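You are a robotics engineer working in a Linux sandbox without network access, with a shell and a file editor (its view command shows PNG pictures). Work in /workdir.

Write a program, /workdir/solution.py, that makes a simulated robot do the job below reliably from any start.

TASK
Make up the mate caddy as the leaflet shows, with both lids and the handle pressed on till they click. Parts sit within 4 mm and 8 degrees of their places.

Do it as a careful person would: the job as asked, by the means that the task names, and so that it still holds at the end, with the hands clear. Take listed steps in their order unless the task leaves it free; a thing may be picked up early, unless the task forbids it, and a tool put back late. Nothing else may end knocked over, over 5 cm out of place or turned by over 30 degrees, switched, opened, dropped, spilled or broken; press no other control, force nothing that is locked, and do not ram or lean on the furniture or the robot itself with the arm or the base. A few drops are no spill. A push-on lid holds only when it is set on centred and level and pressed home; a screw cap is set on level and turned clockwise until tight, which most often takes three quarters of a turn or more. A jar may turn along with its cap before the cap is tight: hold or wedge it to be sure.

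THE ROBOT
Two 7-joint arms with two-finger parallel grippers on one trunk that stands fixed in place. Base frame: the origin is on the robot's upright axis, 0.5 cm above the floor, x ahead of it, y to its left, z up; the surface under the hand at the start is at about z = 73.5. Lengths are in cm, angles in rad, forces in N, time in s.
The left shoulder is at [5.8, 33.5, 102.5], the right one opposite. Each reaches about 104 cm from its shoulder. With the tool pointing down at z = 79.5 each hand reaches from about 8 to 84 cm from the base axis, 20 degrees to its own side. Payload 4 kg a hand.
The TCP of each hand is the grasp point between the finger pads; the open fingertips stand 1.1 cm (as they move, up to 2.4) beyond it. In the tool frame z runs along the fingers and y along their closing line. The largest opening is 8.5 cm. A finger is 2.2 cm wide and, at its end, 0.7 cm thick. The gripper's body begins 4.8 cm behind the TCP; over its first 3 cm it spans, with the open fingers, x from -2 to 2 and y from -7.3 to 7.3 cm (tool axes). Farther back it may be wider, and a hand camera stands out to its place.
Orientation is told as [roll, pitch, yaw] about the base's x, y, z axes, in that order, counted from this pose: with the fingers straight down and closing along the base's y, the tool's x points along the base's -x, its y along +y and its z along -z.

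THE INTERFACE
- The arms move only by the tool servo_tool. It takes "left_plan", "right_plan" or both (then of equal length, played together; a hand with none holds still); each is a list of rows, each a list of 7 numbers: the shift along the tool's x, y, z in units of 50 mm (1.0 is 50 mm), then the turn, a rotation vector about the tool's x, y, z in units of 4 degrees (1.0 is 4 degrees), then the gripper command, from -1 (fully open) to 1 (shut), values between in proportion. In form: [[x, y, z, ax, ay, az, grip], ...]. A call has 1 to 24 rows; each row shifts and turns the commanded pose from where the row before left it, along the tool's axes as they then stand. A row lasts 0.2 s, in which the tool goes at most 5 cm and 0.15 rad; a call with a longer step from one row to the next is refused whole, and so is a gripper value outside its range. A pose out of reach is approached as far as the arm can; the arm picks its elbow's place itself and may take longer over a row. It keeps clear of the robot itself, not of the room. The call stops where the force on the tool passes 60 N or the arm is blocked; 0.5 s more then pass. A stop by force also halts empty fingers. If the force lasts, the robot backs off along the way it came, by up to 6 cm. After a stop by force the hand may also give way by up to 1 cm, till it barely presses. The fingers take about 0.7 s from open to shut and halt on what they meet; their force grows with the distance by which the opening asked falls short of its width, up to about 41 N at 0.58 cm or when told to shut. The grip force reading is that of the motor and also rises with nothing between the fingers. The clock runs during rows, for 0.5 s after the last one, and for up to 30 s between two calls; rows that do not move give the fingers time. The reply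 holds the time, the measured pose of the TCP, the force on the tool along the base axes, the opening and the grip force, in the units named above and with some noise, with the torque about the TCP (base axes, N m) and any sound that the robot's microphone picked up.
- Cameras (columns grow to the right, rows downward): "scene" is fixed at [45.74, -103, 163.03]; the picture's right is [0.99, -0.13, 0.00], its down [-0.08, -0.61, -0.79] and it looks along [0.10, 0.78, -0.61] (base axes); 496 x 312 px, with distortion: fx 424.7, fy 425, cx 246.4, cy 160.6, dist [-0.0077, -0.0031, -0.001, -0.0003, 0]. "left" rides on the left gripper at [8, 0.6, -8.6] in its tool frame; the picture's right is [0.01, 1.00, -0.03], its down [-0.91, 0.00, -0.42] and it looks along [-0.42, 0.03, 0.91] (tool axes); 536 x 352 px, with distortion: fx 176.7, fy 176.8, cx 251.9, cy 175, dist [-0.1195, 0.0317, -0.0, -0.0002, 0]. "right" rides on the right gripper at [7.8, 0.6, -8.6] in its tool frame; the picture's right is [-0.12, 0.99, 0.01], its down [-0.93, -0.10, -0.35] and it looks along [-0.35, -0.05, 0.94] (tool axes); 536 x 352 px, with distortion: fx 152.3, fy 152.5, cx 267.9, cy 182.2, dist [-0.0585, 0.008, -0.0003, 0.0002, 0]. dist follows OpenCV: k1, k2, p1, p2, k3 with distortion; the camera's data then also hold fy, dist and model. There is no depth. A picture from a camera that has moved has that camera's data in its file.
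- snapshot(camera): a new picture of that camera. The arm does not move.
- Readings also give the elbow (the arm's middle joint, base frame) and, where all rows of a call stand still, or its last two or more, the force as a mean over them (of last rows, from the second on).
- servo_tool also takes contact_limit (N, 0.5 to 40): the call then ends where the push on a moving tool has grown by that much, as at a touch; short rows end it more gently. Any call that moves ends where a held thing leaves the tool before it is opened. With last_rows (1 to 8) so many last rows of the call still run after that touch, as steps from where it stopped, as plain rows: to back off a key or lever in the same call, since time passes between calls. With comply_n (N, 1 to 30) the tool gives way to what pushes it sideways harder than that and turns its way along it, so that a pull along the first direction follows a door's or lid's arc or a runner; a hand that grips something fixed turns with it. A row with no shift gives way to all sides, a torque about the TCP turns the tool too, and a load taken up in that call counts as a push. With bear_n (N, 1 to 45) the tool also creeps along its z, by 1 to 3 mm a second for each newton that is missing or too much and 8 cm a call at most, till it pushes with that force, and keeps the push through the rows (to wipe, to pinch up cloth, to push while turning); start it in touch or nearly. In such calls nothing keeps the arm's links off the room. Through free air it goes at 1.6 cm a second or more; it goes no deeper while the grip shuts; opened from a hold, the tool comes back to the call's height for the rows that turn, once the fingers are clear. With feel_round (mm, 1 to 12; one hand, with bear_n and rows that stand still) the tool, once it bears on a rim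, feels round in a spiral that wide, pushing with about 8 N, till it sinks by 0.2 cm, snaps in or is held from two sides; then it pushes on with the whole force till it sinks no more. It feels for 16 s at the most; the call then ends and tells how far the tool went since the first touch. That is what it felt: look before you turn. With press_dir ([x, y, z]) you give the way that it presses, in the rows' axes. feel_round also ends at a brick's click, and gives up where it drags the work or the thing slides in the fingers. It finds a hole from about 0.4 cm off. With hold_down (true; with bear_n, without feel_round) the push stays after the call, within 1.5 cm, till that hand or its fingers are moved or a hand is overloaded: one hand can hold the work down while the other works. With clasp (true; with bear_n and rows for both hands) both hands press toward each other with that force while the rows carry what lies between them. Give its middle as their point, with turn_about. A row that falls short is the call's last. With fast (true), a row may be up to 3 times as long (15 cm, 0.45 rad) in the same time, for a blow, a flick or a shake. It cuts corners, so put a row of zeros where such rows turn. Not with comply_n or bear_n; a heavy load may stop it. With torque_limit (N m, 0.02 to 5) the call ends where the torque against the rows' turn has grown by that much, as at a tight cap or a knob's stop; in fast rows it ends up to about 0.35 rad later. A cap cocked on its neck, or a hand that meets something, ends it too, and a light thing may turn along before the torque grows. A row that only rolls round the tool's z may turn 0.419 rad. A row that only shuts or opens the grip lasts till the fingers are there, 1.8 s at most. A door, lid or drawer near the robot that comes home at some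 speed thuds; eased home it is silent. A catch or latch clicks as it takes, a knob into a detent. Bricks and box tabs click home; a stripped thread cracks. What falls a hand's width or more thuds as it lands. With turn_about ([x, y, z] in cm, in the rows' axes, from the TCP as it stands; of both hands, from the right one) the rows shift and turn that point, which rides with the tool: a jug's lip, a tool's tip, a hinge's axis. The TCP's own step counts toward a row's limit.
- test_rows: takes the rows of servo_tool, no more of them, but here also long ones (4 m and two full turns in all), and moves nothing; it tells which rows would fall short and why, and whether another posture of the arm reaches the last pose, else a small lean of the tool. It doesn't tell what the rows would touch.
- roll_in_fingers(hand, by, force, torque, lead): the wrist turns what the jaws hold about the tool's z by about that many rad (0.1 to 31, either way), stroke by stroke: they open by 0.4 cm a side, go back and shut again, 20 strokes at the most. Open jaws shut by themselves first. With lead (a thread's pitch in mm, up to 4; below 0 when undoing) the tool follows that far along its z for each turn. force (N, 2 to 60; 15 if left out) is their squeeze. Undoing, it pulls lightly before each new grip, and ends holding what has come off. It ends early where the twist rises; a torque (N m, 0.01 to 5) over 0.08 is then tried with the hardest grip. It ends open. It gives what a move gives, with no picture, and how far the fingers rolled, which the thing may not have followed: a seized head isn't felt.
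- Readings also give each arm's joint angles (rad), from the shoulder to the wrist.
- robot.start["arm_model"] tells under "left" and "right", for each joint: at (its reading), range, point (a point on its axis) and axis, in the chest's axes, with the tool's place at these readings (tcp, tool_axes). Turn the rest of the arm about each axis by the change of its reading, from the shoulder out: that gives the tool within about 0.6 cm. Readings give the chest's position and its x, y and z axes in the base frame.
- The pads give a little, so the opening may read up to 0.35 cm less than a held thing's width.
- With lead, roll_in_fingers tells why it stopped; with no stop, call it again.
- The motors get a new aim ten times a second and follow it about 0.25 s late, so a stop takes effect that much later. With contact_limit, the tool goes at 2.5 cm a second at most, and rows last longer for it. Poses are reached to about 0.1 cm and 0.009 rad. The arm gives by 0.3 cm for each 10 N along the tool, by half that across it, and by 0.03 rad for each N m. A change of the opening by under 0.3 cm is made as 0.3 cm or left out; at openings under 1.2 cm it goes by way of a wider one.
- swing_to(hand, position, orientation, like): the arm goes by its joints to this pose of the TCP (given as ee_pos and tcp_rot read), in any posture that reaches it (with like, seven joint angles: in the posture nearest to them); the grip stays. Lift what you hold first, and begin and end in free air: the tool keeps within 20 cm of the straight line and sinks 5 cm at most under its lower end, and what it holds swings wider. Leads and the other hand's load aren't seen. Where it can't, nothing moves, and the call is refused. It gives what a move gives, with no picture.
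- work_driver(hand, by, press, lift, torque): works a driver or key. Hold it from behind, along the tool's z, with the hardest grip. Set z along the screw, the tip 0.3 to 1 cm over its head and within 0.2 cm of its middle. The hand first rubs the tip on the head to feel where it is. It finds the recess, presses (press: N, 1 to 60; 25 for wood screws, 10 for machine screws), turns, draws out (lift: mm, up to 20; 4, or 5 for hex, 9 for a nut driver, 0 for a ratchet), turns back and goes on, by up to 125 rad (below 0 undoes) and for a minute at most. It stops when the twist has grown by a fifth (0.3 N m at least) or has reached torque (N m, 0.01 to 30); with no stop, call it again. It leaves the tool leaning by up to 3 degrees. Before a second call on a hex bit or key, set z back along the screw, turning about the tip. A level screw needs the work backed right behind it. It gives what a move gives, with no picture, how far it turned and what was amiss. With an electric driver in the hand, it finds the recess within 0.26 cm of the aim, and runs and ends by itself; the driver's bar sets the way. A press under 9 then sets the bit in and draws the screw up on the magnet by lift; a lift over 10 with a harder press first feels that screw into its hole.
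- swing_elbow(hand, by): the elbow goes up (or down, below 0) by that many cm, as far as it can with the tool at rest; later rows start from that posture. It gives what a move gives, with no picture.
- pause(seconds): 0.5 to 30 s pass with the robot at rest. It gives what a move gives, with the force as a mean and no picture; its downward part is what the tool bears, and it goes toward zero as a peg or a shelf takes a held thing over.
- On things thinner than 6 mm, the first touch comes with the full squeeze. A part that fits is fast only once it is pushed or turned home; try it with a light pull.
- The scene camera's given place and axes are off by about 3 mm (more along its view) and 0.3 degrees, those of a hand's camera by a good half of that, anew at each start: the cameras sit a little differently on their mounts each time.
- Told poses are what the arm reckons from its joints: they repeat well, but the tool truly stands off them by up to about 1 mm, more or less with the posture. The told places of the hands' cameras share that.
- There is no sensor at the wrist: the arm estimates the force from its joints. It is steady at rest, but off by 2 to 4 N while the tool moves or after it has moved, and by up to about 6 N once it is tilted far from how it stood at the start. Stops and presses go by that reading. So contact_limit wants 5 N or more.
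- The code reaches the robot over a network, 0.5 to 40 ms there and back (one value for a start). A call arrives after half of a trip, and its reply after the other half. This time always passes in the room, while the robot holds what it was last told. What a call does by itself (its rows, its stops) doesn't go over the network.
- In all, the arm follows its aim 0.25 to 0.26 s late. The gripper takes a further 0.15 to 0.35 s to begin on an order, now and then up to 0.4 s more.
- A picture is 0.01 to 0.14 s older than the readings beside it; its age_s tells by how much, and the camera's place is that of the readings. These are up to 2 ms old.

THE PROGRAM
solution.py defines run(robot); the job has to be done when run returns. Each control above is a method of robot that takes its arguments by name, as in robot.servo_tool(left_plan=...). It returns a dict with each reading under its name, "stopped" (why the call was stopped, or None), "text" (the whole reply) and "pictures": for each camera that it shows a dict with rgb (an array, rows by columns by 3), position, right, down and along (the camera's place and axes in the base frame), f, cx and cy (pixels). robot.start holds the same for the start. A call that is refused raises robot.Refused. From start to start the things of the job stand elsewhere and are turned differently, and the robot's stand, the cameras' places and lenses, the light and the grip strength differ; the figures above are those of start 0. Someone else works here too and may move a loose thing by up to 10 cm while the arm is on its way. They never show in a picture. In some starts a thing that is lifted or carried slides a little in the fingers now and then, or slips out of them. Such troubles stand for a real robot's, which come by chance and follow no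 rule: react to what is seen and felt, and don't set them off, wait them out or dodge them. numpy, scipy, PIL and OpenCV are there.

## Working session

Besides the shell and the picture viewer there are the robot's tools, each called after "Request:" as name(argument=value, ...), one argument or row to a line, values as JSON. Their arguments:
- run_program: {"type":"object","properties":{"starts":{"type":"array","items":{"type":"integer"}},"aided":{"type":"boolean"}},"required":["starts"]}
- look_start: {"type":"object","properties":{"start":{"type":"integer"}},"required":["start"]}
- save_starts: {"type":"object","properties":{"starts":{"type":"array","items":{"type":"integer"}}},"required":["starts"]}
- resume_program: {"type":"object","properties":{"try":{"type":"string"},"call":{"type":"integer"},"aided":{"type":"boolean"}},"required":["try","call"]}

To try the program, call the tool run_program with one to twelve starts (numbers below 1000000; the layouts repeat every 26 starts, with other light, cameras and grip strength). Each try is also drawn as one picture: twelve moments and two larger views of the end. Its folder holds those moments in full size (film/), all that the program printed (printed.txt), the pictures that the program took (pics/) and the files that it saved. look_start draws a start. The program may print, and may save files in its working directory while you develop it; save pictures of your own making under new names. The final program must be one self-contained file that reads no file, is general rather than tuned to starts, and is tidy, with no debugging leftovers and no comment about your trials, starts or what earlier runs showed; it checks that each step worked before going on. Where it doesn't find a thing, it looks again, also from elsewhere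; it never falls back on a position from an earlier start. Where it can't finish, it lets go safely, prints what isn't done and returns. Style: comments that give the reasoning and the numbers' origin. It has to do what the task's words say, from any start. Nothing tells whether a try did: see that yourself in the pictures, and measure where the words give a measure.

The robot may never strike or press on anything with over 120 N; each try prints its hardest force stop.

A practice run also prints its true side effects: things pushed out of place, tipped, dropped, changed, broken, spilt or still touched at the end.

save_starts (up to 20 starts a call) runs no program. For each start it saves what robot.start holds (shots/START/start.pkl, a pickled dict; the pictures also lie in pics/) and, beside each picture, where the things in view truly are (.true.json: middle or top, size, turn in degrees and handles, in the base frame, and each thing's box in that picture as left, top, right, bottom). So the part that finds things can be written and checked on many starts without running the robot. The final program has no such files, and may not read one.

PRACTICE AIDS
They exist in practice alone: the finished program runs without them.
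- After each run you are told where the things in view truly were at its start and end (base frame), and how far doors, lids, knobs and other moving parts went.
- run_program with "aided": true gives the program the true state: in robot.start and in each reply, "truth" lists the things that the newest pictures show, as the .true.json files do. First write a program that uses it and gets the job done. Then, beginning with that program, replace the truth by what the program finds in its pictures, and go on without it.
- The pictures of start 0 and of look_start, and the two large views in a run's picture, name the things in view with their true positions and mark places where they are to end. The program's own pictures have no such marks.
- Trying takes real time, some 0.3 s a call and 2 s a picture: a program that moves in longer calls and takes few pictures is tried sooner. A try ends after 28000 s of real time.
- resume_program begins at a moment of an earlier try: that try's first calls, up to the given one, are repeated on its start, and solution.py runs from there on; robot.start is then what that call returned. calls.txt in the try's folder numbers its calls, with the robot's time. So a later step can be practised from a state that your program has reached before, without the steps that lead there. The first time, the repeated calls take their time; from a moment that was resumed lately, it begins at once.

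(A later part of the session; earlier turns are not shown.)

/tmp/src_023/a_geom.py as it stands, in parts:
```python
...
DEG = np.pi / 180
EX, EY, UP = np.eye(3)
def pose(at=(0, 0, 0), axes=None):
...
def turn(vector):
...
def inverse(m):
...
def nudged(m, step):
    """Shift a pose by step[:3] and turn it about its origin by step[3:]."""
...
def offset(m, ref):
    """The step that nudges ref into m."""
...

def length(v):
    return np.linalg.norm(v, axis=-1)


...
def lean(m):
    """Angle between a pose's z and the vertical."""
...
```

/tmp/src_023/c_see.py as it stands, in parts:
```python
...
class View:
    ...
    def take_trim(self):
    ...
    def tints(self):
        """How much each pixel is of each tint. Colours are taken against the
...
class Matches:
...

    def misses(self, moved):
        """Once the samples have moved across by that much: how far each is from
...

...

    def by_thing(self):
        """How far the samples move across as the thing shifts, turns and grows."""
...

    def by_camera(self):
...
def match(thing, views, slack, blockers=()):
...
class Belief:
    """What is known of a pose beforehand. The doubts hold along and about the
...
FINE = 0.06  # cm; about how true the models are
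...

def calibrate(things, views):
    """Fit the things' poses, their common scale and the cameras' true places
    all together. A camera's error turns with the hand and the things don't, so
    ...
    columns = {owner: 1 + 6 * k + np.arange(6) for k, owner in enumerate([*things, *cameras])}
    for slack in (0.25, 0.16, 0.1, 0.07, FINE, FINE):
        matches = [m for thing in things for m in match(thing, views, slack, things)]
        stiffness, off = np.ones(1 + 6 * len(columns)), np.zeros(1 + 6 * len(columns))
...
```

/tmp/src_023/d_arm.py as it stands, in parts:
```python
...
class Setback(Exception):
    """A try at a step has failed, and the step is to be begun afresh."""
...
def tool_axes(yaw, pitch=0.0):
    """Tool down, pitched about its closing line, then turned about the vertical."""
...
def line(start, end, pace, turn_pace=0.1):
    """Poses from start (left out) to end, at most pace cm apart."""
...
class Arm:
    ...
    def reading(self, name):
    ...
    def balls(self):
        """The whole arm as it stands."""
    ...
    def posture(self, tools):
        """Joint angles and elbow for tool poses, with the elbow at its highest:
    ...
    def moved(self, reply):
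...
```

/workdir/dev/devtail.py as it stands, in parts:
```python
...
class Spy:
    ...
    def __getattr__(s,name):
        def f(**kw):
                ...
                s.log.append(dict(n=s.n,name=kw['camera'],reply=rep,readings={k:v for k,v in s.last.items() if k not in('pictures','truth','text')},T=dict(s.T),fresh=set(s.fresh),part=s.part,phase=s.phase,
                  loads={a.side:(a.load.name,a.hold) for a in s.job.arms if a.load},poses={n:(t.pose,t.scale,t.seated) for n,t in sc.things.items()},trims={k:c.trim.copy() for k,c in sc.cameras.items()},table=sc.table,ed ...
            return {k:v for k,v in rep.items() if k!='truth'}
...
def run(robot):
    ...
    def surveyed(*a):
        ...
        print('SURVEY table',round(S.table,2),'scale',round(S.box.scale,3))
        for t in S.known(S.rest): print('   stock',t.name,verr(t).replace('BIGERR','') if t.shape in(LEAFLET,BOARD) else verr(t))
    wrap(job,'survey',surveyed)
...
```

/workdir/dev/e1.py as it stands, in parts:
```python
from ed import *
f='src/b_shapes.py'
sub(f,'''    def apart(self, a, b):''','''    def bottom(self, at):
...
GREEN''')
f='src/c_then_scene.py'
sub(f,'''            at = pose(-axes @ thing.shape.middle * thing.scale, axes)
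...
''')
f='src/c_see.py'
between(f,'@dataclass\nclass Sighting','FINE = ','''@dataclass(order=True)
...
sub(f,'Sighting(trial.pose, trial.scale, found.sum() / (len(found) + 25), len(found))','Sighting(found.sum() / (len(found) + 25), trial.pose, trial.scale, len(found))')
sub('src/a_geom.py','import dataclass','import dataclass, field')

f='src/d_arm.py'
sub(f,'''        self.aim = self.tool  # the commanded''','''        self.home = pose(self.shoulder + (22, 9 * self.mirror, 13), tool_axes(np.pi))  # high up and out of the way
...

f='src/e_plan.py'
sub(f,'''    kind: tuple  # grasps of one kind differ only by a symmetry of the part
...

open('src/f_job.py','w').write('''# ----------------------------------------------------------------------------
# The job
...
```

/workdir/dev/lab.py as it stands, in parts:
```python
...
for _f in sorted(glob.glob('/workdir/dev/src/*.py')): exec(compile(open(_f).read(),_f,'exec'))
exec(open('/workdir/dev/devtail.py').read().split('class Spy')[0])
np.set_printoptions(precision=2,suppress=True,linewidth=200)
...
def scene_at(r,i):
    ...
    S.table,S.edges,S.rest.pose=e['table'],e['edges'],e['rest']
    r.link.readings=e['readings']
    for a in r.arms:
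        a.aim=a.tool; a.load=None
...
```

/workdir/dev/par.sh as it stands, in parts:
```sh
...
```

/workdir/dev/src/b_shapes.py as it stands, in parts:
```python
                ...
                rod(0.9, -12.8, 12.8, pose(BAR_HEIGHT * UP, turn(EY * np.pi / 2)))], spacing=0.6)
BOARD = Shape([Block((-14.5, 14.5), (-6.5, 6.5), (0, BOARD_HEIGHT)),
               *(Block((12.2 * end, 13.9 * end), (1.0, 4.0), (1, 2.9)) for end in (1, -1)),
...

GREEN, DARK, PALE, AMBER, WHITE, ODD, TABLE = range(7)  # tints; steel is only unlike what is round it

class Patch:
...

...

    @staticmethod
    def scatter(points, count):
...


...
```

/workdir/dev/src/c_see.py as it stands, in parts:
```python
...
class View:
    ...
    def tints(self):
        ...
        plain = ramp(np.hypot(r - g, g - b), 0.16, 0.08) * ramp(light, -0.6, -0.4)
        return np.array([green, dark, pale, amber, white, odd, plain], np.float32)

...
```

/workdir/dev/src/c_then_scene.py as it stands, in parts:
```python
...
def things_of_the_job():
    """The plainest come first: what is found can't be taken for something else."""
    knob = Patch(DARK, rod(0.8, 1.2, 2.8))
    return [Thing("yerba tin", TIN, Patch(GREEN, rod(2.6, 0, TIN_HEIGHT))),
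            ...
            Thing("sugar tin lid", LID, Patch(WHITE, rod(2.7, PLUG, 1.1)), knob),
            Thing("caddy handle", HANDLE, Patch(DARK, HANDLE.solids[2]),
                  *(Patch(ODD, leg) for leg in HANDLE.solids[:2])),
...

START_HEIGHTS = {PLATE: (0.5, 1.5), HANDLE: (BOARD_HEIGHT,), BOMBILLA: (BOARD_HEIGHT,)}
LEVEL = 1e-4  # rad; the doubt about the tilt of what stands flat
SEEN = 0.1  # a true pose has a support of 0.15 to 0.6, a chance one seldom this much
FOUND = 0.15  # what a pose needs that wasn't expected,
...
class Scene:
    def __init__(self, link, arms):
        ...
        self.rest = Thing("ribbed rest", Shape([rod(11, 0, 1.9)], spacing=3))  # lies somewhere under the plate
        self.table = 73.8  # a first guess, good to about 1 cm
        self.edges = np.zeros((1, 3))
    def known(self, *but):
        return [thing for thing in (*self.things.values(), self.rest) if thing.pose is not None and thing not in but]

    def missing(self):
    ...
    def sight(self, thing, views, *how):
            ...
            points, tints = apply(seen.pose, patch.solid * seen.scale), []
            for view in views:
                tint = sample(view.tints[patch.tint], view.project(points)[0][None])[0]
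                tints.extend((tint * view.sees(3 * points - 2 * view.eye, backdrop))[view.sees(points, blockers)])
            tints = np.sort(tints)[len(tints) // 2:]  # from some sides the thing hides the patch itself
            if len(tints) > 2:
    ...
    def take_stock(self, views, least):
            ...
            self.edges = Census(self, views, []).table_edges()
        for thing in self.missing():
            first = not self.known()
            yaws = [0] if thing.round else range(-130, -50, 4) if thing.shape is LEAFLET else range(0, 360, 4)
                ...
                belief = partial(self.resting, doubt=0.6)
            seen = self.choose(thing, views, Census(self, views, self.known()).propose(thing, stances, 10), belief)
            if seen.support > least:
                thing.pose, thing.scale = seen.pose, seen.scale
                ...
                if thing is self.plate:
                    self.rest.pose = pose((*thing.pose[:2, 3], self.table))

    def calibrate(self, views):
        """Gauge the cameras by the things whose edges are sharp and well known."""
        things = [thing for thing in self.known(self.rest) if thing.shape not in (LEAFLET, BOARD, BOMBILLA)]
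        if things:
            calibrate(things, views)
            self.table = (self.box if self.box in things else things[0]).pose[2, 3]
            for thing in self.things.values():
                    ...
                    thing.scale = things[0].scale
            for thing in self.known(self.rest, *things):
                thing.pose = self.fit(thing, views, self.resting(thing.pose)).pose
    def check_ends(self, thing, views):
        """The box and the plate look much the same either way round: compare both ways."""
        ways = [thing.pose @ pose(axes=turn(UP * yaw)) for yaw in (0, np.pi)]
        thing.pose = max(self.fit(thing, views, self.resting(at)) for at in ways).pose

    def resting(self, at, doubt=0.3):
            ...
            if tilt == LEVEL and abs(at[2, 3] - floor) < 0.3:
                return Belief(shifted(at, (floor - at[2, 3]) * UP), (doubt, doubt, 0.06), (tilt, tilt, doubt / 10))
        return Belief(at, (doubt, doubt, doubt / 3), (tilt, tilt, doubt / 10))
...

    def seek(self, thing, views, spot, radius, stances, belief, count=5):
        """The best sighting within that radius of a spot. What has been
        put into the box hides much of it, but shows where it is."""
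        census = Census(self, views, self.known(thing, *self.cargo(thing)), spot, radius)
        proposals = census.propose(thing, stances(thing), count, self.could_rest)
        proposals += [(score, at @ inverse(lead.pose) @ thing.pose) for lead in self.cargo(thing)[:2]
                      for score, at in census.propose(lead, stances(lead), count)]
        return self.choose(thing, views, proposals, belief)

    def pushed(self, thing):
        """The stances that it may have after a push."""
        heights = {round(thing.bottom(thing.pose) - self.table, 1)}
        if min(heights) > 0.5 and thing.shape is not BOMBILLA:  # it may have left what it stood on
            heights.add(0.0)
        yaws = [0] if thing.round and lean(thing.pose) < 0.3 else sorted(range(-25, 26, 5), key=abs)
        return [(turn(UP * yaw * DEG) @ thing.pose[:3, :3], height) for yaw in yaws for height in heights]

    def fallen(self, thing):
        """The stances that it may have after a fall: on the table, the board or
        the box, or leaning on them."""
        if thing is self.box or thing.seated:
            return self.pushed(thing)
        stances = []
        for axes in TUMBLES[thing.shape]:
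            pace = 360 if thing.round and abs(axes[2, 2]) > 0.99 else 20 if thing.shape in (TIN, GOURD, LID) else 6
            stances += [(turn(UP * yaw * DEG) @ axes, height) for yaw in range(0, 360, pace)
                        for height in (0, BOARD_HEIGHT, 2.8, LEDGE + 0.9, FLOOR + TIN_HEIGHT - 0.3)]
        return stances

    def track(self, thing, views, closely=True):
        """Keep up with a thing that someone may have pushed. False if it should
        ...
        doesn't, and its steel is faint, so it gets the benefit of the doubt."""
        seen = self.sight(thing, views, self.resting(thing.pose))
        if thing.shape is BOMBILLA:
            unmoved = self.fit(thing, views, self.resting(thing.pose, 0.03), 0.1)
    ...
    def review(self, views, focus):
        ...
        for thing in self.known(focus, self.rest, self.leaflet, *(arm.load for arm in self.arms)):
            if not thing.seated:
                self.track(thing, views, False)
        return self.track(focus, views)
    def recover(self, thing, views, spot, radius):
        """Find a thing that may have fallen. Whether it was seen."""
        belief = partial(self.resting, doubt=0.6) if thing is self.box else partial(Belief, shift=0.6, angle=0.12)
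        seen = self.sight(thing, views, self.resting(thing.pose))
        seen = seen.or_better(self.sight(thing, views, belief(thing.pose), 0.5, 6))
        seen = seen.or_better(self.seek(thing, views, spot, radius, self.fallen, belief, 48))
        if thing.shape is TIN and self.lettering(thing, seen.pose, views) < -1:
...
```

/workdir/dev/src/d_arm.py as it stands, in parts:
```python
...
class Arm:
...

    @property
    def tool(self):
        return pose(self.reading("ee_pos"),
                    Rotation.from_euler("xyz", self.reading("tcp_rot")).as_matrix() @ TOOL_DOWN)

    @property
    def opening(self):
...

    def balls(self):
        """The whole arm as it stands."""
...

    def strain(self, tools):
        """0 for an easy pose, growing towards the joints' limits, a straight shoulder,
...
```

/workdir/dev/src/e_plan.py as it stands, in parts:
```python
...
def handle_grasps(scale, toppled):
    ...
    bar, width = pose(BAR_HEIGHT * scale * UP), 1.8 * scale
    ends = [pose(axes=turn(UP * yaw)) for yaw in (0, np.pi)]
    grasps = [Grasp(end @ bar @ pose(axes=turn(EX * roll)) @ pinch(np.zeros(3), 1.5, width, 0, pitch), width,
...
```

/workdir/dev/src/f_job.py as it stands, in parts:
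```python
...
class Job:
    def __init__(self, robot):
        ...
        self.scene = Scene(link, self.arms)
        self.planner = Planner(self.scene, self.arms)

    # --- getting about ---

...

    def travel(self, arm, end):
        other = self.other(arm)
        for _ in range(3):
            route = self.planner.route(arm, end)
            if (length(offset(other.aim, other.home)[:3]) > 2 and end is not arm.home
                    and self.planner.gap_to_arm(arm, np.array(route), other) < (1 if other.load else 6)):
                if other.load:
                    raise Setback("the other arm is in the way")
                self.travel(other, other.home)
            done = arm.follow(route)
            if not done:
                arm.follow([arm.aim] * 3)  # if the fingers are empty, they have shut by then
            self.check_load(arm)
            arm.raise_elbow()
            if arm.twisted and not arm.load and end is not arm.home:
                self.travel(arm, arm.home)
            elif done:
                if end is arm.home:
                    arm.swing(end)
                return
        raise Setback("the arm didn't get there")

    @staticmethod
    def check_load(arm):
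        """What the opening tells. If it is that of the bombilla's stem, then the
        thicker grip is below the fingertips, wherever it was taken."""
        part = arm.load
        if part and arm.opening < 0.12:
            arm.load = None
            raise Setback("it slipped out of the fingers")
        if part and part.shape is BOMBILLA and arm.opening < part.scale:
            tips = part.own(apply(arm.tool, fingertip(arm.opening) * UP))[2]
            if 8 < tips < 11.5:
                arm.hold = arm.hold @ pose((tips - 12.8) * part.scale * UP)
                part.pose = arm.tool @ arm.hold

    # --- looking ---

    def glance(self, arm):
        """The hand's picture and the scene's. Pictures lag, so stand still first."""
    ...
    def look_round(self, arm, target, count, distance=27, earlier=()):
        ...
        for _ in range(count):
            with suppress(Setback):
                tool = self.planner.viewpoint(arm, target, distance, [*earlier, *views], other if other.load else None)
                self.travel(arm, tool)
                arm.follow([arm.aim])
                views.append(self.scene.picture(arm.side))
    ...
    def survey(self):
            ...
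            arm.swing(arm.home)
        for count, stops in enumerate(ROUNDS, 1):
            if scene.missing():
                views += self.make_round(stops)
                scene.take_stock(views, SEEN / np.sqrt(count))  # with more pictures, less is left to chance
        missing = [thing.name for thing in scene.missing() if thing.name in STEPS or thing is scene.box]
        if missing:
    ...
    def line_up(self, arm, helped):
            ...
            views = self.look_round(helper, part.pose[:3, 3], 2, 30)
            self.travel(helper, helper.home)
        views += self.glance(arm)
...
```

View /tmp/a.png

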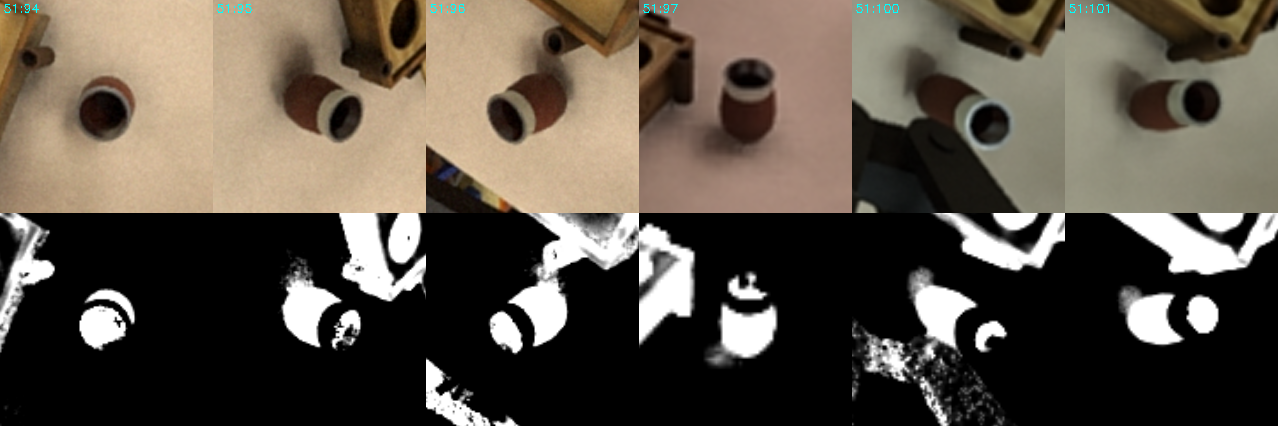

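```bash
cd /workdir/dev && python - <<'E'
from ed import *
f='src/c_see.py'
sub(f,'''def calibrate(things, views):
''','''def take_aim(things, view):
    """The error of a far camera comes to several pixels, enough to take one edge
    for the next. So try all the ways that it may point, and keep the best."""
    view.camera.trim[:] = 0
    view.take_trim()
    turns = np.mgrid[-4:4.1:0.25, -4:4.1:0.25].reshape(2, -1).T * view.camera.doubt[3:5]
    scores = -0.1 * length(turns / view.camera.doubt[3:5]) ** 2
    for m in (m for thing in things for m in match(thing, [view], 1.3, things)):
        m.blur /= 4
        slope = m.by_camera()[:, 3:5]
        scores += [m.pulls(slope @ step).max(1).sum() / np.sqrt(len(slope)) for step in turns]
    view.camera.trim[3:5] = turns[scores.argmax()]


def calibrate(things, views):
''')
between(f,'    def misses(self','    def by_thing','''    def pulls(self, moved):
        """Once the samples have moved across by that much: how well each edge suits each."""
        return self.strength * np.exp(-0.5 * ((self.offsets - moved[:, None]) / self.blur) ** 2)

    def misses(self, moved):
        """How far each sample then is from its edge, and the weight of that."""
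        pulls = self.pulls(moved)
        total = pulls.sum(1) + 1e-9
        return (pulls * (self.offsets - moved[:, None])).sum(1) / total, total / (total + 0.25) / self.noise ** 2

    def found(self):
        """For each sample, how much better an edge lies on it than beside it."""
        on, *beside = (self.pulls(k * self.blur[:, 0]).max(1) for k in (0, -6, -3, 3, 6))
        return on - np.mean(beside, 0)

''')
sub(f,'''    for slack in (0.25, 0.16, 0.1, 0.07, FINE, FINE):
''','''    for view in views:
        view.take_trim()
    for slack in (0.4, 0.25, 0.16, 0.1, 0.07, FINE, FINE):
''')
f='src/c_then_scene.py'
sub(f,'''            calibrate(things, views)
''','''            take_aim(things, next(view for view in views if view.camera is self.cameras["scene"]))
            calibrate(things, views)
''')
E
cat > t21.py <<'E'
from lab import *
# survey replay with the cameras' errors printed; option: extra random error (in sigmas)
extra=float(sys.argv[2])
for d in sorted([d for p in sys.argv[3:] for d in glob.glob(f'/workdir/runs/{p}*')])[int(sys.argv[1])::2]:
    r=Rec(d); S=Scene(r.link,r.arms); S.cameras=r.cams; n=next(i for i,e in enumerate(r.L) if e.get('phase')); V=[r.view(i) for i in [*range(1,10),*range(n-8,n)]]
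    rng=np.random.default_rng(int(d.split('start')[1])); E={c:rng.normal(size=6)*c.doubt*extra for c in r.cams.values()}
    for v in V: v.told=v.told@nudged(np.eye(4),E[v.camera]); v.take_trim()
    sup={}; f=S.choose
    def g(t,*a): s=f(t,*a); sup[t.name]=s.support; return s
    S.choose=g; t0=time.time()
    S.take_stock(V[:9],SEEN); S.calibrate(V); T=r.L[n-1]['T']; K=[t for t in S.known(S.rest) if t.shape not in(LEAFLET,BOARD)]
    per=lambda c:np.concatenate([m.found() for t in K for m in match(t,[v for v in V if v.camera is c],FINE,K)]).mean()
    err={t.name:length(t.middle()-T[t.name]['centre']) for t in K}
    print(d[14:],*[f'{k[0]} {per(c):.2f} {np.abs(c.trim/c.doubt).max():.1f} |' for k,c in r.cams.items()],f'table {S.table-r.table:.2f} scale {S.box.scale/r.sc:.3f} worst {max(err.values()):.2f} minsup {min(sup.values()):.2f} {min(sup,key=sup.get)} cpu {time.time()-t0:.0f}',[t.name for t in S.missing()],flush=True)
E
sh par.sh t21.py 0 024; sh par.sh t21.py 1.2 024
```

```text
024_start23 l 0.39 1.5 | r 0.37 1.6 | s 0.41 1.1 | table -0.02 scale 0.994 worst 0.17 minsup 0.22 mate caddy box cpu 30 []
024_start40 l 0.40 1.5 | r 0.37 1.0 | s 0.42 0.5 | table -0.11 scale 0.997 worst 0.29 minsup 0.26 mate caddy box cpu 29 []
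024_start41 l 0.41 1.7 | r 0.40 1.2 | s 0.34 1.2 | table -0.06 scale 0.996 worst 0.14 minsup 0.27 mate caddy box cpu 28 []
024_start46 l 0.41 0.9 | r 0.40 0.8 | s 0.43 0.7 | table -0.00 scale 0.994 worst 0.16 minsup 0.27 mate caddy box cpu 30 []
024_start48 l 0.40 1.0 | r 0.42 1.4 | s 0.54 0.7 | table 0.11 scale 0.995 worst 0.22 minsup 0.24 mate caddy box cpu 25 []
024_start49 l 0.40 1.1 | r 0.42 1.6 | s 0.41 0.9 | table 0.03 scale 0.995 worst 0.22 minsup 0.27 mate caddy box cpu 26 []
024_start50 l 0.42 0.6 | r 0.41 0.6 | s 0.42 0.5 | table -0.06 scale 0.997 worst 0.15 minsup 0.28 mate caddy box cpu 25 []
024_start51 l 0.39 1.5 | r 0.38 1.4 | s 0.41 0.6 | table -0.01 scale 0.995 worst 0.14 minsup 0.26 mate caddy box cpu 26 []
024_start53 l 0.37 1.2 | r 0.41 1.0 | s 0.39 1.7 | table 0.00 scale 0.993 worst 25.49 minsup 0.17 caddy handle cpu 27 []
024_start54 l 0.41 1.0 | r 0.40 1.1 | s 0.43 1.0 | table 0.02 scale 0.997 worst 0.19 minsup 0.22 mate caddy box cpu 28 []
024_start55 l 0.36 2.1 | r 0.39 1.0 | s 0.44 1.7 | table -0.08 scale 0.996 worst 0.24 minsup 0.26 mate caddy box cpu 24 []
024_start56 l 0.38 0.7 | r 0.40 1.5 | s 0.40 1.4 | table -0.07 scale 0.997 worst 0.18 minsup 0.23 mate caddy box cpu 30 []
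024_start23 l 0.39 2.8 | r 0.37 1.3 | s 0.41 1.1 | table -0.02 scale 0.994 worst 0.15 minsup 0.22 mate caddy box cpu 32 []
024_start40 l 0.40 1.6 | r 0.37 1.5 | s 0.43 1.4 | table -0.09 scale 0.997 worst 0.28 minsup 0.24 mate caddy box cpu 31 []
024_start41 l 0.41 2.2 | r 0.40 1.9 | s 0.34 2.8 | table -0.05 scale 0.996 worst 0.13 minsup 0.24 mate caddy box cpu 31 []
024_start46 l 0.41 2.0 | r 0.40 1.4 | s 0.43 2.1 | table 0.00 scale 0.994 worst 0.16 minsup 0.26 mate caddy box cpu 32 []
024_start48 l 0.39 1.2 | r 0.42 1.3 | s 0.55 0.7 | table 0.12 scale 0.995 worst 0.23 minsup 0.24 mate caddy box cpu 29 []
024_start49 l 0.40 1.5 | r 0.42 2.3 | s 0.41 1.6 | table 0.02 scale 0.994 worst 0.23 minsup 0.27 yerba tin cpu 29 []
024_start50 l 0.42 1.8 | r 0.41 1.3 | s 0.42 2.7 | table -0.07 scale 0.997 worst 0.16 minsup 0.25 mate caddy box cpu 32 []
024_start51 l 0.39 2.3 | r 0.38 1.3 | s 0.41 2.1 | table -0.01 scale 0.996 worst 0.16 minsup 0.20 yerba tin cpu 32 []
024_start53 l 0.39 2.5 | r 0.41 2.5 | s 0.40 0.8 | table -0.02 scale 0.994 worst 0.17 minsup 0.27 mate caddy box cpu 32 []
024_start54 l 0.41 3.0 | r 0.40 2.3 | s 0.43 1.7 | table 0.01 scale 0.997 worst 0.18 minsup 0.19 yerba tin cpu 34 []
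024_start55 l 0.36 4.0 | r 0.39 2.1 | s 0.44 2.3 | table -0.12 scale 0.996 worst 0.26 minsup 0.25 mate caddy box cpu 30 []
024_start56 l 0.38 2.4 | r 0.40 2.3 | s 0.08 4.0 | table -0.06 scale 0.997 worst 0.19 minsup 0.18 yerba tin cpu 36 []
```

```bash
cd /workdir/dev && cat > t24.py <<'E'
from lab import *
d,name=sys.argv[1:3]
r=Rec(d); S=Scene(r.link,r.arms); S.cameras=r.cams; V=[r.view(i) for i in range(1,10)]; f=S.choose
def g(t,v,P,b):
    s=f(t,v,P,b)
    if t.name in r.T: print(t.name,round(s.support,2),t.middle(s.pose)-r.T[t.name]['centre'],round(S.table-r.table,2),round(s.scale/r.sc,3))
    if t.name==name:
        for sc,at in P: print('   ',round(sc,2),t.middle(at)-r.T[name]['centre'],round(np.arctan2(at[1,0],at[0,0])/DEG-r.T[name]['yaw']),round(S.sight(t,v,b(at),.7).support,2))
    return s
S.choose=g; S.take_stock(V,SEEN)
mont([draw(v,S.known(S.rest),1) for v in V[5:9]]+[cv2.cvtColor((v.tints[DARK]*255).astype(np.uint8),8) for v in V[5:7]],'/tmp/a.png',2)
E
python t24.py 024_start53 "caddy handle"
```

```text
yerba tin 0.48 [ 0.    0.04 -0.25] -0.6 0.979
mate caddy box 0.28 [-0.08 -0.04 -0.1 ] 0.02 0.978
mate gourd 0.43 [ 0.03  0.07 -0.08] -0.14 0.993
parts board 0.33 [ 0.04  0.23 -0.21] -0.14 0.993
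leaflet 0.58 [-2.33  0.27 -0.4 ] -0.14 0.996
well plate 0.46 [0.01 0.09 0.03] -0.14 0.993
sugar tin 0.33 [ 0.08  0.24 -0.15] -0.14 0.993
yerba tin lid 0.49 [ 0.07  0.15 -0.08] -0.14 0.993
sugar tin lid 0.52 [ 0.11  0.18 -0.05] -0.14 0.993
caddy handle 0.17 [  7.18 -24.26  -0.18] -0.14 0.993
    0.17 [-20.1  -31.3   -0.23] -266 0.05
    0.16 [  6.4  -23.3   -0.23] -150 0.17
    0.15 [-19.6  -30.8   -0.23] 86 0.03
    0.15 [-41.1   19.2   -0.23] -182 0.06
    0.15 [-27.1  -28.8   -0.23] 66 0.0
    0.15 [-41.1   30.7   -0.23] -170 0.03
    0.15 [-17.1  -30.8   -0.23] -266 0.0
    0.14 [-24.6  -21.3   -0.23] -94 0.04
    0.14 [  6.9  -23.8   -0.23] 30 0.17
    0.14 [-41.6   22.7   -0.23] -2 0.06
bombilla 0.42 [ 0.1   0.22 -0.16] -0.14 0.993
```

View /tmp/a.png

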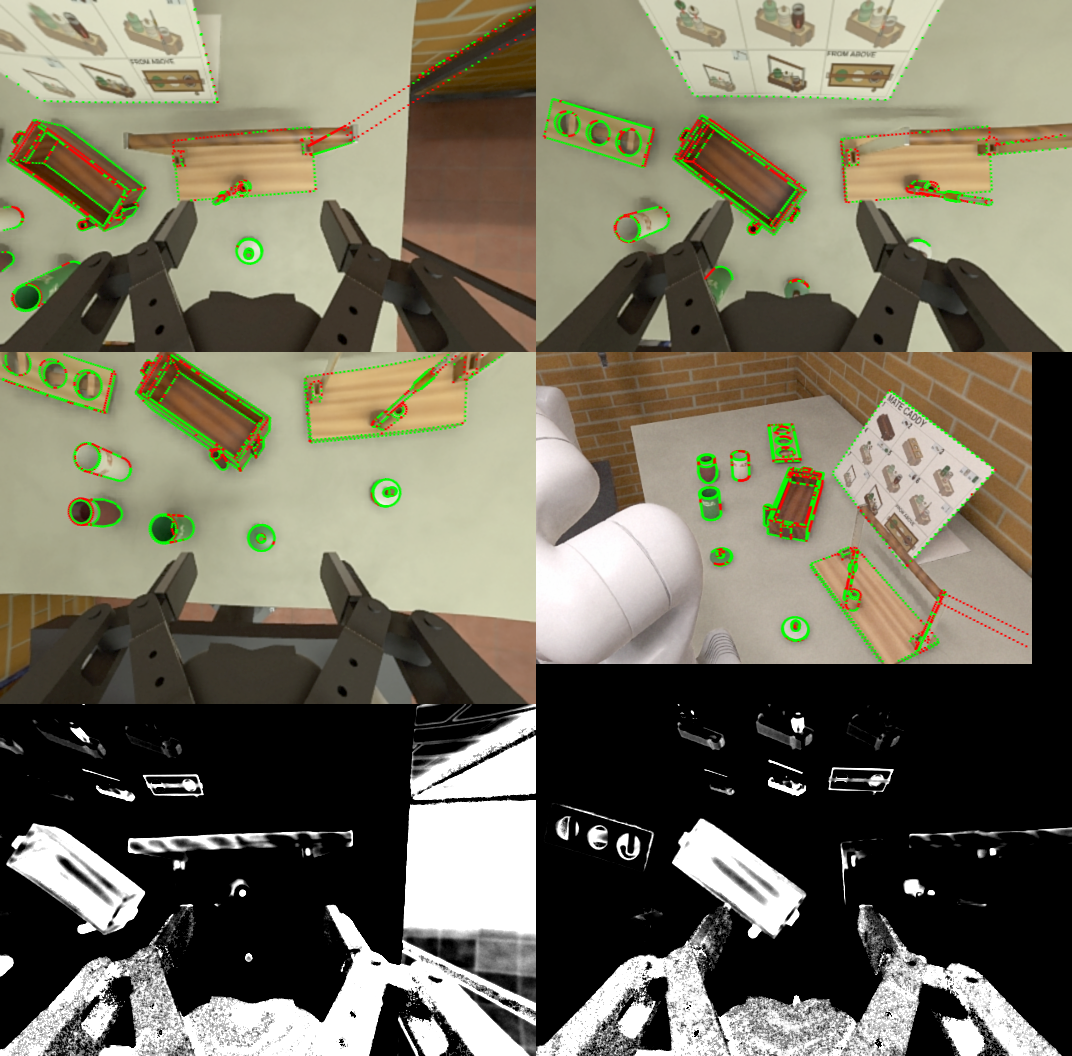

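```bash
cd /workdir/dev && python - <<'E'
from ed import *
sub('src/b_shapes.py','GREEN, DARK, PALE, AMBER, WHITE, ODD, TABLE = range(7)','GREEN, DARK, PALE, WOOD, AMBER, WHITE, ODD, TABLE = range(8)')
sub('src/c_see.py','np.array([green, dark, pale, amber,','np.array([green, dark, pale, np.maximum(dark, 0.6 * pale), amber,')
f='src/c_then_scene.py'
sub(f,'knob = Patch(DARK,','knob = Patch(WOOD,')
sub(f,'Patch(DARK, HANDLE.solids[2])','Patch(WOOD, HANDLE.solids[2])')
sub(f,'''START_HEIGHTS = {PLATE: (0.5, 1.5), HANDLE: (BOARD_HEIGHT,), BOMBILLA: (BOARD_HEIGHT,)}
''','''START_HEIGHTS = {PLATE: (0.5, 1.5), HANDLE: (BOARD_HEIGHT,), BOMBILLA: (BOARD_HEIGHT,)}
HOLDERS = {HANDLE: np.array([0, 2.5, BOARD_HEIGHT]), BOMBILLA: np.array([0, -4.5, BOARD_HEIGHT])}  # on the board
''')
sub(f,'''            seen = self.choose(thing, views, Census(self, views, self.known()).propose(thing, stances, 10), belief)
''','''            proposals = Census(self, views, self.known()).propose(thing, stances, 16)
            if thing.shape in HOLDERS and board.pose is not None:
                proposals += [(0.3, at @ pose(HOLDERS[thing.shape] * thing.scale)) for at in either_way(board.pose)]
            seen = self.choose(thing, views, proposals, belief)
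''')
sub(f,'''        for thing in self.missing():
            first =''','''        board = self.things["parts board"]
        for thing in self.missing():
            first =''')
sub(f,'''        ways = [thing.pose @ pose(axes=turn(UP * yaw)) for yaw in (0, np.pi)]
        thing.pose = max(self.fit(thing, views, self.resting(at)) for at in ways).pose
''','''        thing.pose = max(self.fit(thing, views, self.resting(at)) for at in either_way(thing.pose)).pose
''')
sub('src/a_geom.py','''def length(v):''','''def either_way(m):
    return [m, m @ pose(axes=turn(UP * np.pi))]


def length(v):''')
sub('src/e_plan.py','ends = [pose(axes=turn(UP * yaw)) for yaw in (0, np.pi)]','ends = either_way(np.eye(4))')
sub('src/f_job.py','''        for count, stops in enumerate(ROUNDS, 1):
            if scene.missing():
                views += self.make_round(stops)
                scene.take_stock(views, SEEN / np.sqrt(count))  # with more pictures, less is left to chance
''','''        for count, stops in enumerate(ROUNDS, 1):
            if scene.missing():
                views += self.make_round(stops)
                scene.take_stock(views, 2 * SEEN / count)  # with more pictures, less is left to chance
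''')
sub('t21.py','S.take_stock(V[:9],SEEN)','S.take_stock(V[:9],SEEN)')
E
python - <<'E'
import sys; sys.path.insert(0,'/workdir/dev')
from lab import *
for d in ('024_start53','024_start54','024_start55','024_start40','024_start48'):
    r=Rec(d); i=next(i for i,e in enumerate(r.L) if e.get('phase')); S=scene_at(r,i); b=S.things['parts board']
    print([ (b.own(S.things[n].pose[:3,3]),offset(S.things[n].pose,b.pose)[5]/DEG) for n in('caddy handle','bombilla')])
E
cd /workdir/dev; python - <<'E'
from ed import *
between('t20.py',"        if n=='sugar tin':","    print(d[14:]","        out.append(rank(t,C))\n")
E
sh par.sh t20.py 023 024
```

```text
[(array([1.35, 2.69, 1.22]), np.float64(-3.8939301586555715)), (array([-1.9 , -4.72,  1.26]), np.float64(86.04619319381052))]
[(array([-1.81,  0.58,  1.22]), np.float64(10.374773876986476)), (array([-1.56, -5.5 ,  1.24]), np.float64(69.22990428541303))]
[(array([0.6 , 1.11, 1.2 ]), np.float64(160.92277443920568)), (array([ 3.03, -5.09,  1.25]), np.float64(107.69847729763548))]
[(array([1.18, 2.34, 1.36]), np.float64(169.51022271473803)), (array([ 2.27, -5.93,  1.21]), np.float64(78.24898021070909))]
[(array([-1.07,  2.02,  1.26]), np.float64(-14.471279162809891)), (array([-2.08, -5.86,  1.28]), np.float64(127.13552943012031))]
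023_start13  0:2.0 0:1.4 0:1.4 0:1.1 0:2.1 0:22.1 0:2.1 0:1.4 0:2.3
023_start23  0:1.7 0:1.5 0:1.6 1:1.1 0:1.6 0:22.3 0:2.7 0:2.3 0:2.2
023_start25  0:2.4 0:1.3 0:1.9 0:1.3 0:1.6 0:22.3 0:2.5 0:1.5 0:2.3
023_start40  0:2.1 0:1.3 0:1.8 0:1.5 0:1.5 0:18.0 0:3.3 0:1.7 0:11.9
023_start41  0:2.0 0:1.5 0:1.8 0:1.2 0:1.2 0:22.7 0:1.9 0:1.4 0:3.1
023_start42  0:1.8 0:1.3 0:1.6 0:1.5 0:2.2 0:19.2 0:2.4 0:1.7 0:7.0
023_start43  0:2.1 0:1.5 0:2.0 0:1.2 0:2.7 0:20.4 0:22.6 0:1.4 0:10.5
023_start44  0:2.0 0:1.1 0:1.5 0:1.3 0:2.2 0:20.1 0:2.7 0:1.5 0:3.0
023_start45  0:2.1 0:1.4 0:1.4 0:1.6 0:2.8 0:23.8 0:2.8 0:2.1 0:2.0
023_start46  0:1.9 0:1.3 0:1.6 0:1.4 0:1.6 0:3.1 NONE 0:1.9 0:3.1
023_start47  0:2.0 0:1.3 0:1.5 0:1.4 0:2.1 0:2.7 0:2.2 0:2.2 0:12.9
023_start7   0:1.5 0:1.2 0:1.5 0:1.3 0:1.8 0:21.3 0:2.8 0:2.3 0:1.9
024_start23  0:1.7 0:1.5 0:1.5 1:1.2 0:1.7 0:19.8 0:2.6 0:1.8 0:2.0
024_start40  0:2.1 0:1.5 0:1.7 0:1.4 0:1.6 0:18.0 0:2.9 0:1.8 0:11.7
024_start41  0:2.0 0:1.4 0:1.9 0:1.2 0:1.2 0:22.3 0:2.1 0:1.4 0:3.2
024_start46  0:2.0 0:1.4 0:1.6 0:1.4 0:1.7 0:3.0 0:3.0 0:1.9 0:3.1
024_start48  0:2.0 0:1.2 0:1.4 0:1.6 0:14.7 0:21.6 0:20.6 0:2.4 0:2.5
024_start49  0:1.8 0:1.5 0:1.6 0:1.1 1:1.0 0:23.3 0:2.5 0:2.1 0:13.3
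024_start50  0:2.1 0:1.2 0:1.4 0:1.4 0:2.2 0:21.2 0:19.0 0:2.4 0:2.1
024_start51  0:2.1 0:1.5 0:2.1 0:1.3 0:1.7 0:3.1 0:2.2 0:1.6 0:2.5
024_start53  0:2.1 0:1.4 0:2.0 0:1.3 0:1.1 0:19.7 0:2.6 4:1.0 0:2.2
024_start54  0:1.8 0:1.1 0:1.7 0:1.3 0:2.3 0:20.5 0:2.7 0:1.0 0:1.9
024_start55  0:2.9 0:1.6 0:1.0 0:1.5 0:1.5 0:15.9 0:2.7 0:1.7 0:2.3
024_start56  0:1.7 0:1.6 0:1.9 0:1.2 0:1.9 0:19.2 0:2.4 0:1.2 0:2.7
```

```bash
cd /workdir/dev && python - <<'E'
from ed import *
f='src/b_shapes.py'
between(f,'BOARD = Shape(','SHEET = ','''BOARD = Shape([Block((-14.5, 14.5), (-6.5, 6.5), (0, BOARD_HEIGHT))], spacing=0.8)
# What keeps the handle and the bombilla upright on the board, in their own axes.
HOLDERS = {HANDLE: Shape([Block((12.2 * end, 13.9 * end), (-1.5, 1.5), (0, 1.7)) for end in (1, -1)]),
           BOMBILLA: Shape([Turned([(0, -0.2), (1.3, -0.2), (1.3, 4.0), (0.8, 4.0), (0.8, 0), (0, 0)])])}
''')
f='src/c_then_scene.py'
sub(f,'''HOLDERS = {HANDLE: np.array([0, 2.5, BOARD_HEIGHT]), BOMBILLA: np.array([0, -4.5, BOARD_HEIGHT])}  # on the board
''','')
sub(f,'''                proposals += [(0.3, at @ pose(HOLDERS[thing.shape] * thing.scale)) for at in either_way(board.pose)]
''','''                proposals += Census(self, views, self.known(), board.middle(), 9).propose(thing, stances, 8)
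''')
sub(f,'''                    self.rest.pose = pose((*thing.pose[:2, 3], self.table))
''','''                    self.rest.pose = pose((*thing.pose[:2, 3], self.table))
                if thing.shape in HOLDERS:
                    self.holders.append(Thing("holder", HOLDERS[thing.shape]))
                    self.holders[-1].pose, self.holders[-1].scale = thing.pose, thing.scale
''')
sub(f,'''        self.table = 73.8''','''        self.holders = []
        self.table = 73.8''')
sub(f,'''        return [thing for thing in (*self.things.values(), self.rest) if thing.pose is not None and thing not in but]
''','''        things = (*self.things.values(), self.rest, *self.holders)
        return [thing for thing in things if thing.pose is not None and thing not in but]
''')
sub(f,'things = [thing for thing in self.known(self.rest) if thing.shape not in (LEAFLET, BOARD, BOMBILLA)]','things = [thing for thing in self.known() if thing.shape in (BOX, PLATE, TIN, LID, GOURD, HANDLE)]')
sub(f,'self.known(self.rest, *things):','self.known(self.rest, *self.holders, *things):')
sub(f,'''            if not thing.seated:
                self.track(thing, views, False)''','''            if thing.patches and not thing.seated:
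                self.track(thing, views, False)''')
between(f,'    def seek(self','    def track(self','''    def seek(self, thing, views, spot, radius, stances, belief, count=5):
        """The best sighting within that radius of a spot. Each group of stances has
        its own proposals, since tints hardly tell one attitude from another. What has
        been put into the box hides much of it, but shows where it is."""
        census = Census(self, views, self.known(thing, *self.cargo(thing)), spot, radius)
        proposals = [p for group in stances(thing) for p in census.propose(thing, group, count, self.could_rest)]
        proposals += [(score, at @ inverse(lead.pose) @ thing.pose) for lead in self.cargo(thing)[:2]
                      for score, at in census.propose(lead, self.pushed(lead)[0], 5)]
        return self.choose(thing, views, proposals, belief)

    def pushed(self, thing):
        """The one group of stances that it may have after a push."""
        heights = {round(thing.bottom(thing.pose) - self.table, 1)}
        if min(heights) > 0.5 and thing.shape not in HOLDERS:  # it may have left what it stood on
            heights.add(0.0)
        yaws = [0] if thing.round and lean(thing.pose) < 0.3 else sorted(range(-25, 26, 5), key=abs)
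        return [[(turn(UP * yaw * DEG) @ thing.pose[:3, :3], height) for yaw in yaws for height in heights]]

    @staticmethod
    def fallen(thing):
        """The groups of stances that it may have after a fall: for each tilt, with
        its lowest point on the table, or on the board, the box or the tins."""
        groups = []
        for axes in TUMBLES[thing.shape]:
            pace = 360 if thing.round and abs(axes[2, 2]) > 0.99 else 20 if thing.shape in (TIN, GOURD, LID) else 6
            groups += [[(turn(UP * yaw * DEG) @ axes, height) for yaw in range(0, 360, pace) for height in heights]
                       for heights in ([0], [BOARD_HEIGHT, 2.8, LEDGE + 0.9, FLOOR + TIN_HEIGHT - 0.3])]
        return groups

''')
between(f,'        belief = partial(self.resting, doubt=0.6) if thing is self.box','        seen = self.sight(thing, views, self.resting(thing.pose))\n        seen = seen.or_b','''        stances, belief = self.fallen, partial(Belief, shift=0.6, angle=0.12)
        if thing is self.box:
            stances, belief = self.pushed, partial(self.resting, doubt=0.6)
''')
sub(f,'self.fallen, belief, 48)','stances, belief, 12)')
sub(f,'(doubt, doubt, 0.06), (tilt, tilt, doubt / 10))','(doubt, doubt, 0.04), (tilt, tilt, doubt / 10))')

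f='src/d_arm.py'
between(f,'    @property\n    def twisted','    def balls(self','''    @property
    def twisted(self):
        """Whether rows have begun to work the elbow round to the side of the shoulder."""
        return abs(self.reading("joint angles")[2]) > 0.8

''')
sub(f,'''    def strain(self, tools):''','''    def perches(self, start, end):
        """Poses like home, high and near the shoulder, with the first and the last
        joint going from as they are for one pose to as they are for the other."""
        home, first, last = self.posture(np.array([self.home, start, end]))[0]
        about = pose(self.shoulder)
        return [about @ pose(axes=turn(UP * self.mirror * (home - q)[0])) @ inverse(about) @ self.home
                @ pose(axes=turn(UP * self.mirror * (q - home)[6]))
                for q in np.linspace(first, last, 2 + int(abs(last - first)[0] / 1.2))]

    def strain(self, tools):''')
f='src/f_job.py'
between(f,'    def travel(self','    @staticmethod','''    def travel(self, arm, end):
        """Rows let the elbow wander as the arm turns about its shoulder, so an empty
        hand does that by the joints."""
        perches = arm.perches(arm.aim, end)
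        if not arm.load and (arm.twisted or length((perches[0] - perches[-1])[:3, 3]) > 18):
            self.steer(arm, perches[0])
            self.make_room(arm, [p for a, b in zip(perches, perches[1:]) for p in line(a, b, 5, 1)], 10)
            for perch in perches[1:]:
                arm.swing(perch)
        self.steer(arm, end)

    def make_room(self, arm, route, gap=6):
        other = self.other(arm)
        if length((other.aim - other.home)[:3, 3]) > 2 and not self.yielding:
            if self.planner.gap_to_arm(arm, np.array(route), other) < (gap - 5 if other.load else gap):
                if other.load:
                    raise Setback("the other arm is in the way")
                self.retire(other)

    def retire(self, arm):
        self.yielding = True
        with suppress(Setback):
            self.travel(arm, arm.home)
        self.yielding = False

    def steer(self, arm, end):
        for _ in range(3):
            route = self.planner.route(arm, end)
            self.make_room(arm, route)
            done = arm.follow(route)
            if not done:
                arm.follow([arm.aim] * 3)  # if the fingers are empty, they have shut by then
            self.check_load(arm)
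            arm.raise_elbow()
            if done:
                return
        raise Setback("the arm didn't get there")

''')
sub(f,'''        self.planner = Planner(self.scene, self.arms)
''','''        self.planner = Planner(self.scene, self.arms)
        self.yielding = False  # whether an arm is on its way out of the other's
''')
sub(f,'''            with suppress(Setback):
                self.travel(arm, arm.home)

    def work''','''            self.retire(arm)

    def work''')
sub(f,'self.travel(helper, helper.home)','self.retire(helper)')
sub('devtail.py','for t in S.known(S.rest): print','for t in S.known(S.rest,*S.holders): print')
sub('devtail.py',"rest=sc.rest.pose))","rest=sc.rest.pose,holders=[(h.round,h.pose,h.scale) for h in sc.holders]))")
sub('lab.py',"    r.link.readings=e['readings']\n    for a in r.arms:","    for ro,p,sc in e.get('holders',[]): h=Thing('holder',HOLDERS[BOMBILLA if ro else HANDLE]); h.pose,h.scale=p,sc; S.holders.append(h)\n    r.link.readings=e['readings']\n    for a in r.arms:")
sub('t21.py','S.known(S.rest)','S.known(S.rest,*S.holders)')
E
python - <<'E'
import sys; sys.path.insert(0,'/workdir/dev')
from lab import *
r=Rec('024_start51')
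for a in r.arms:
    A,B=pose((50,-15*a.mirror,85),tool_axes(1,.3)),pose((60,50*a.mirror,85),tool_axes(-2,-.3))
    print(a.posture(np.array([A,*a.perches(A,B),B]))[0])
E
cd /workdir/dev; time sh par.sh t18.py 019 020 021 022 023 024 | awk '{print}' | grep -E "BAD|bombilla|gourd|Error|rror"
```

```text
[[ 0.69  0.96  0.    1.01 -0.33  1.16  1.58]
 [ 0.69  0.17  0.    1.78  0.    1.19  1.58]
 [-0.41  0.17  0.    1.78  0.    1.19 -0.67]
 [-0.41  0.95  0.    1.03 -0.2   1.4  -0.67]]
[[ 0.85  1.41  0.    0.    0.05  2.03 -2.98]
 [ 0.85  0.17  0.    1.78 -0.    1.19 -2.98]
 [-0.15  0.17  0.    1.78  0.    1.19  1.14]
 [-0.15  0.84  0.    1.26  0.32  1.14  1.14]]
021_start18 147 mate gourd True true 0.54 x7 near 0.25 far 0.11 err 0.10 lean 96/95 cpu 3 
021_start19 73 sugar tin True true 0.29 x6 near 0.14 far 0.27 err 15.98 lean 17/90 cpu 5 BAD
021_start21 138 bombilla True true 0.25 x8 near 0.19 far 0.22 err 0.15 lean 70/70 cpu 20 
021_start22 181 bombilla True true 0.00 x0 near 0.00 far 0.25 err 25.27 lean 91/90 cpu 17 BAD
022_start22 165 bombilla True true 0.38 x10 near 0.29 far 0.41 err 0.09 lean 1/0 cpu 20 
024_start51 97 mate gourd True true 0.49 x4 near 0.32 far 0.12 err 0.08 lean 0/0 cpu 3 
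real	4m40.714s
user	8m29.320s
sys	0m1.854s
```

```bash
cd /workdir/dev && python - <<'E'
from lab import *
r=Rec('021_start22'); i=181; n='bombilla'; S=scene_at(r,i); V=[r.view(j) for j in range(178,182)]; t=S.things[n]; T=r.L[i]['T'][n]
G=S.fallen(t)[16]; print(lean(G[0][0])/DEG)
for spot,rad in((t.middle(),30),(np.array(T['centre']),3)):
  C=Census(S,V,S.known(t),spot,rad)
  for s,at in C.propose(t,G,12,S.could_rest): print(round(s,2),t.middle(at)-T['centre'],at[:3,2],round(S.sight(t,V,Belief(at,.6,.12),.7).support,2))
  print()
mont([draw(v,S.known(S.rest,t),1) for v in V[:2]]+[cv2.cvtColor((v.tints[AMBER]*255).astype(np.uint8),8) for v in V[:2]],'/tmp/a.png',2)
E
```

```text
89.99999999999999
0.35 [ 0.75 25.74  0.02] [-0.21  0.98  0.  ] 0.08
0.33 [ -3.75 -26.76   0.02] [-1.  0.  0.] 0.0
0.3 [ -5.75 -29.76   0.02] [-0.21  0.98  0.  ] 0.04
0.29 [ 0.25 25.74  0.02] [0. 1. 0.] 0.1
0.29 [ 1.25 24.24  0.02] [-0.41  0.91  0.  ] 0.03
0.29 [ 3.25 21.24  0.02] [-0.99  0.1   0.  ] 0.15
0.28 [-0.25 26.24  0.02] [0.21 0.98 0.  ] 0.16
0.28 [ -3.75 -26.26   0.02] [-0.98 -0.21  0.  ] 0.0
0.28 [ 1.25 21.24  0.02] [-0.98  0.21  0.  ] 0.17
0.27 [-22.25 -32.26   0.02] [ 0.67 -0.74  0.  ] 0.0
0.27 [ 1.25 20.74  0.02] [-0.91  0.41  0.  ] 0.14
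0.27 [ -9.25 -23.26   0.02] [-0.87  0.5   0.  ] 0.24

0.18 [ 1.5  -1.    0.02] [0.1  0.99 0.  ] 0.01
0.15 [0.   0.5  0.02] [0.74 0.67 0.  ] 0.33
0.14 [0.   2.   0.02] [0.99 0.1  0.  ] 0.08
0.14 [2.   2.5  0.02] [0.1  0.99 0.  ] 0.0
0.14 [0.   0.   0.02] [0.59 0.81 0.  ] 0.32
0.13 [ 0.5  -0.5   0.02] [0.41 0.91 0.  ] 0.29
0.1 [ 2.5  -1.    0.02] [-0.41  0.91  0.  ] 0.02
0.1 [2.5  1.5  0.02] [0.87 0.5  0.  ] 0.0
0.1 [2.5  2.   0.02] [0.99 0.1  0.  ] 0.0
0.09 [-1.    1.5   0.02] [-0.99 -0.1   0.  ] 0.0
0.08 [-2.5   2.    0.02] [-0.95 -0.31  0.  ] 0.0
0.08 [-1.5   1.    0.02] [-0.99  0.1   0.  ] 0.0
```

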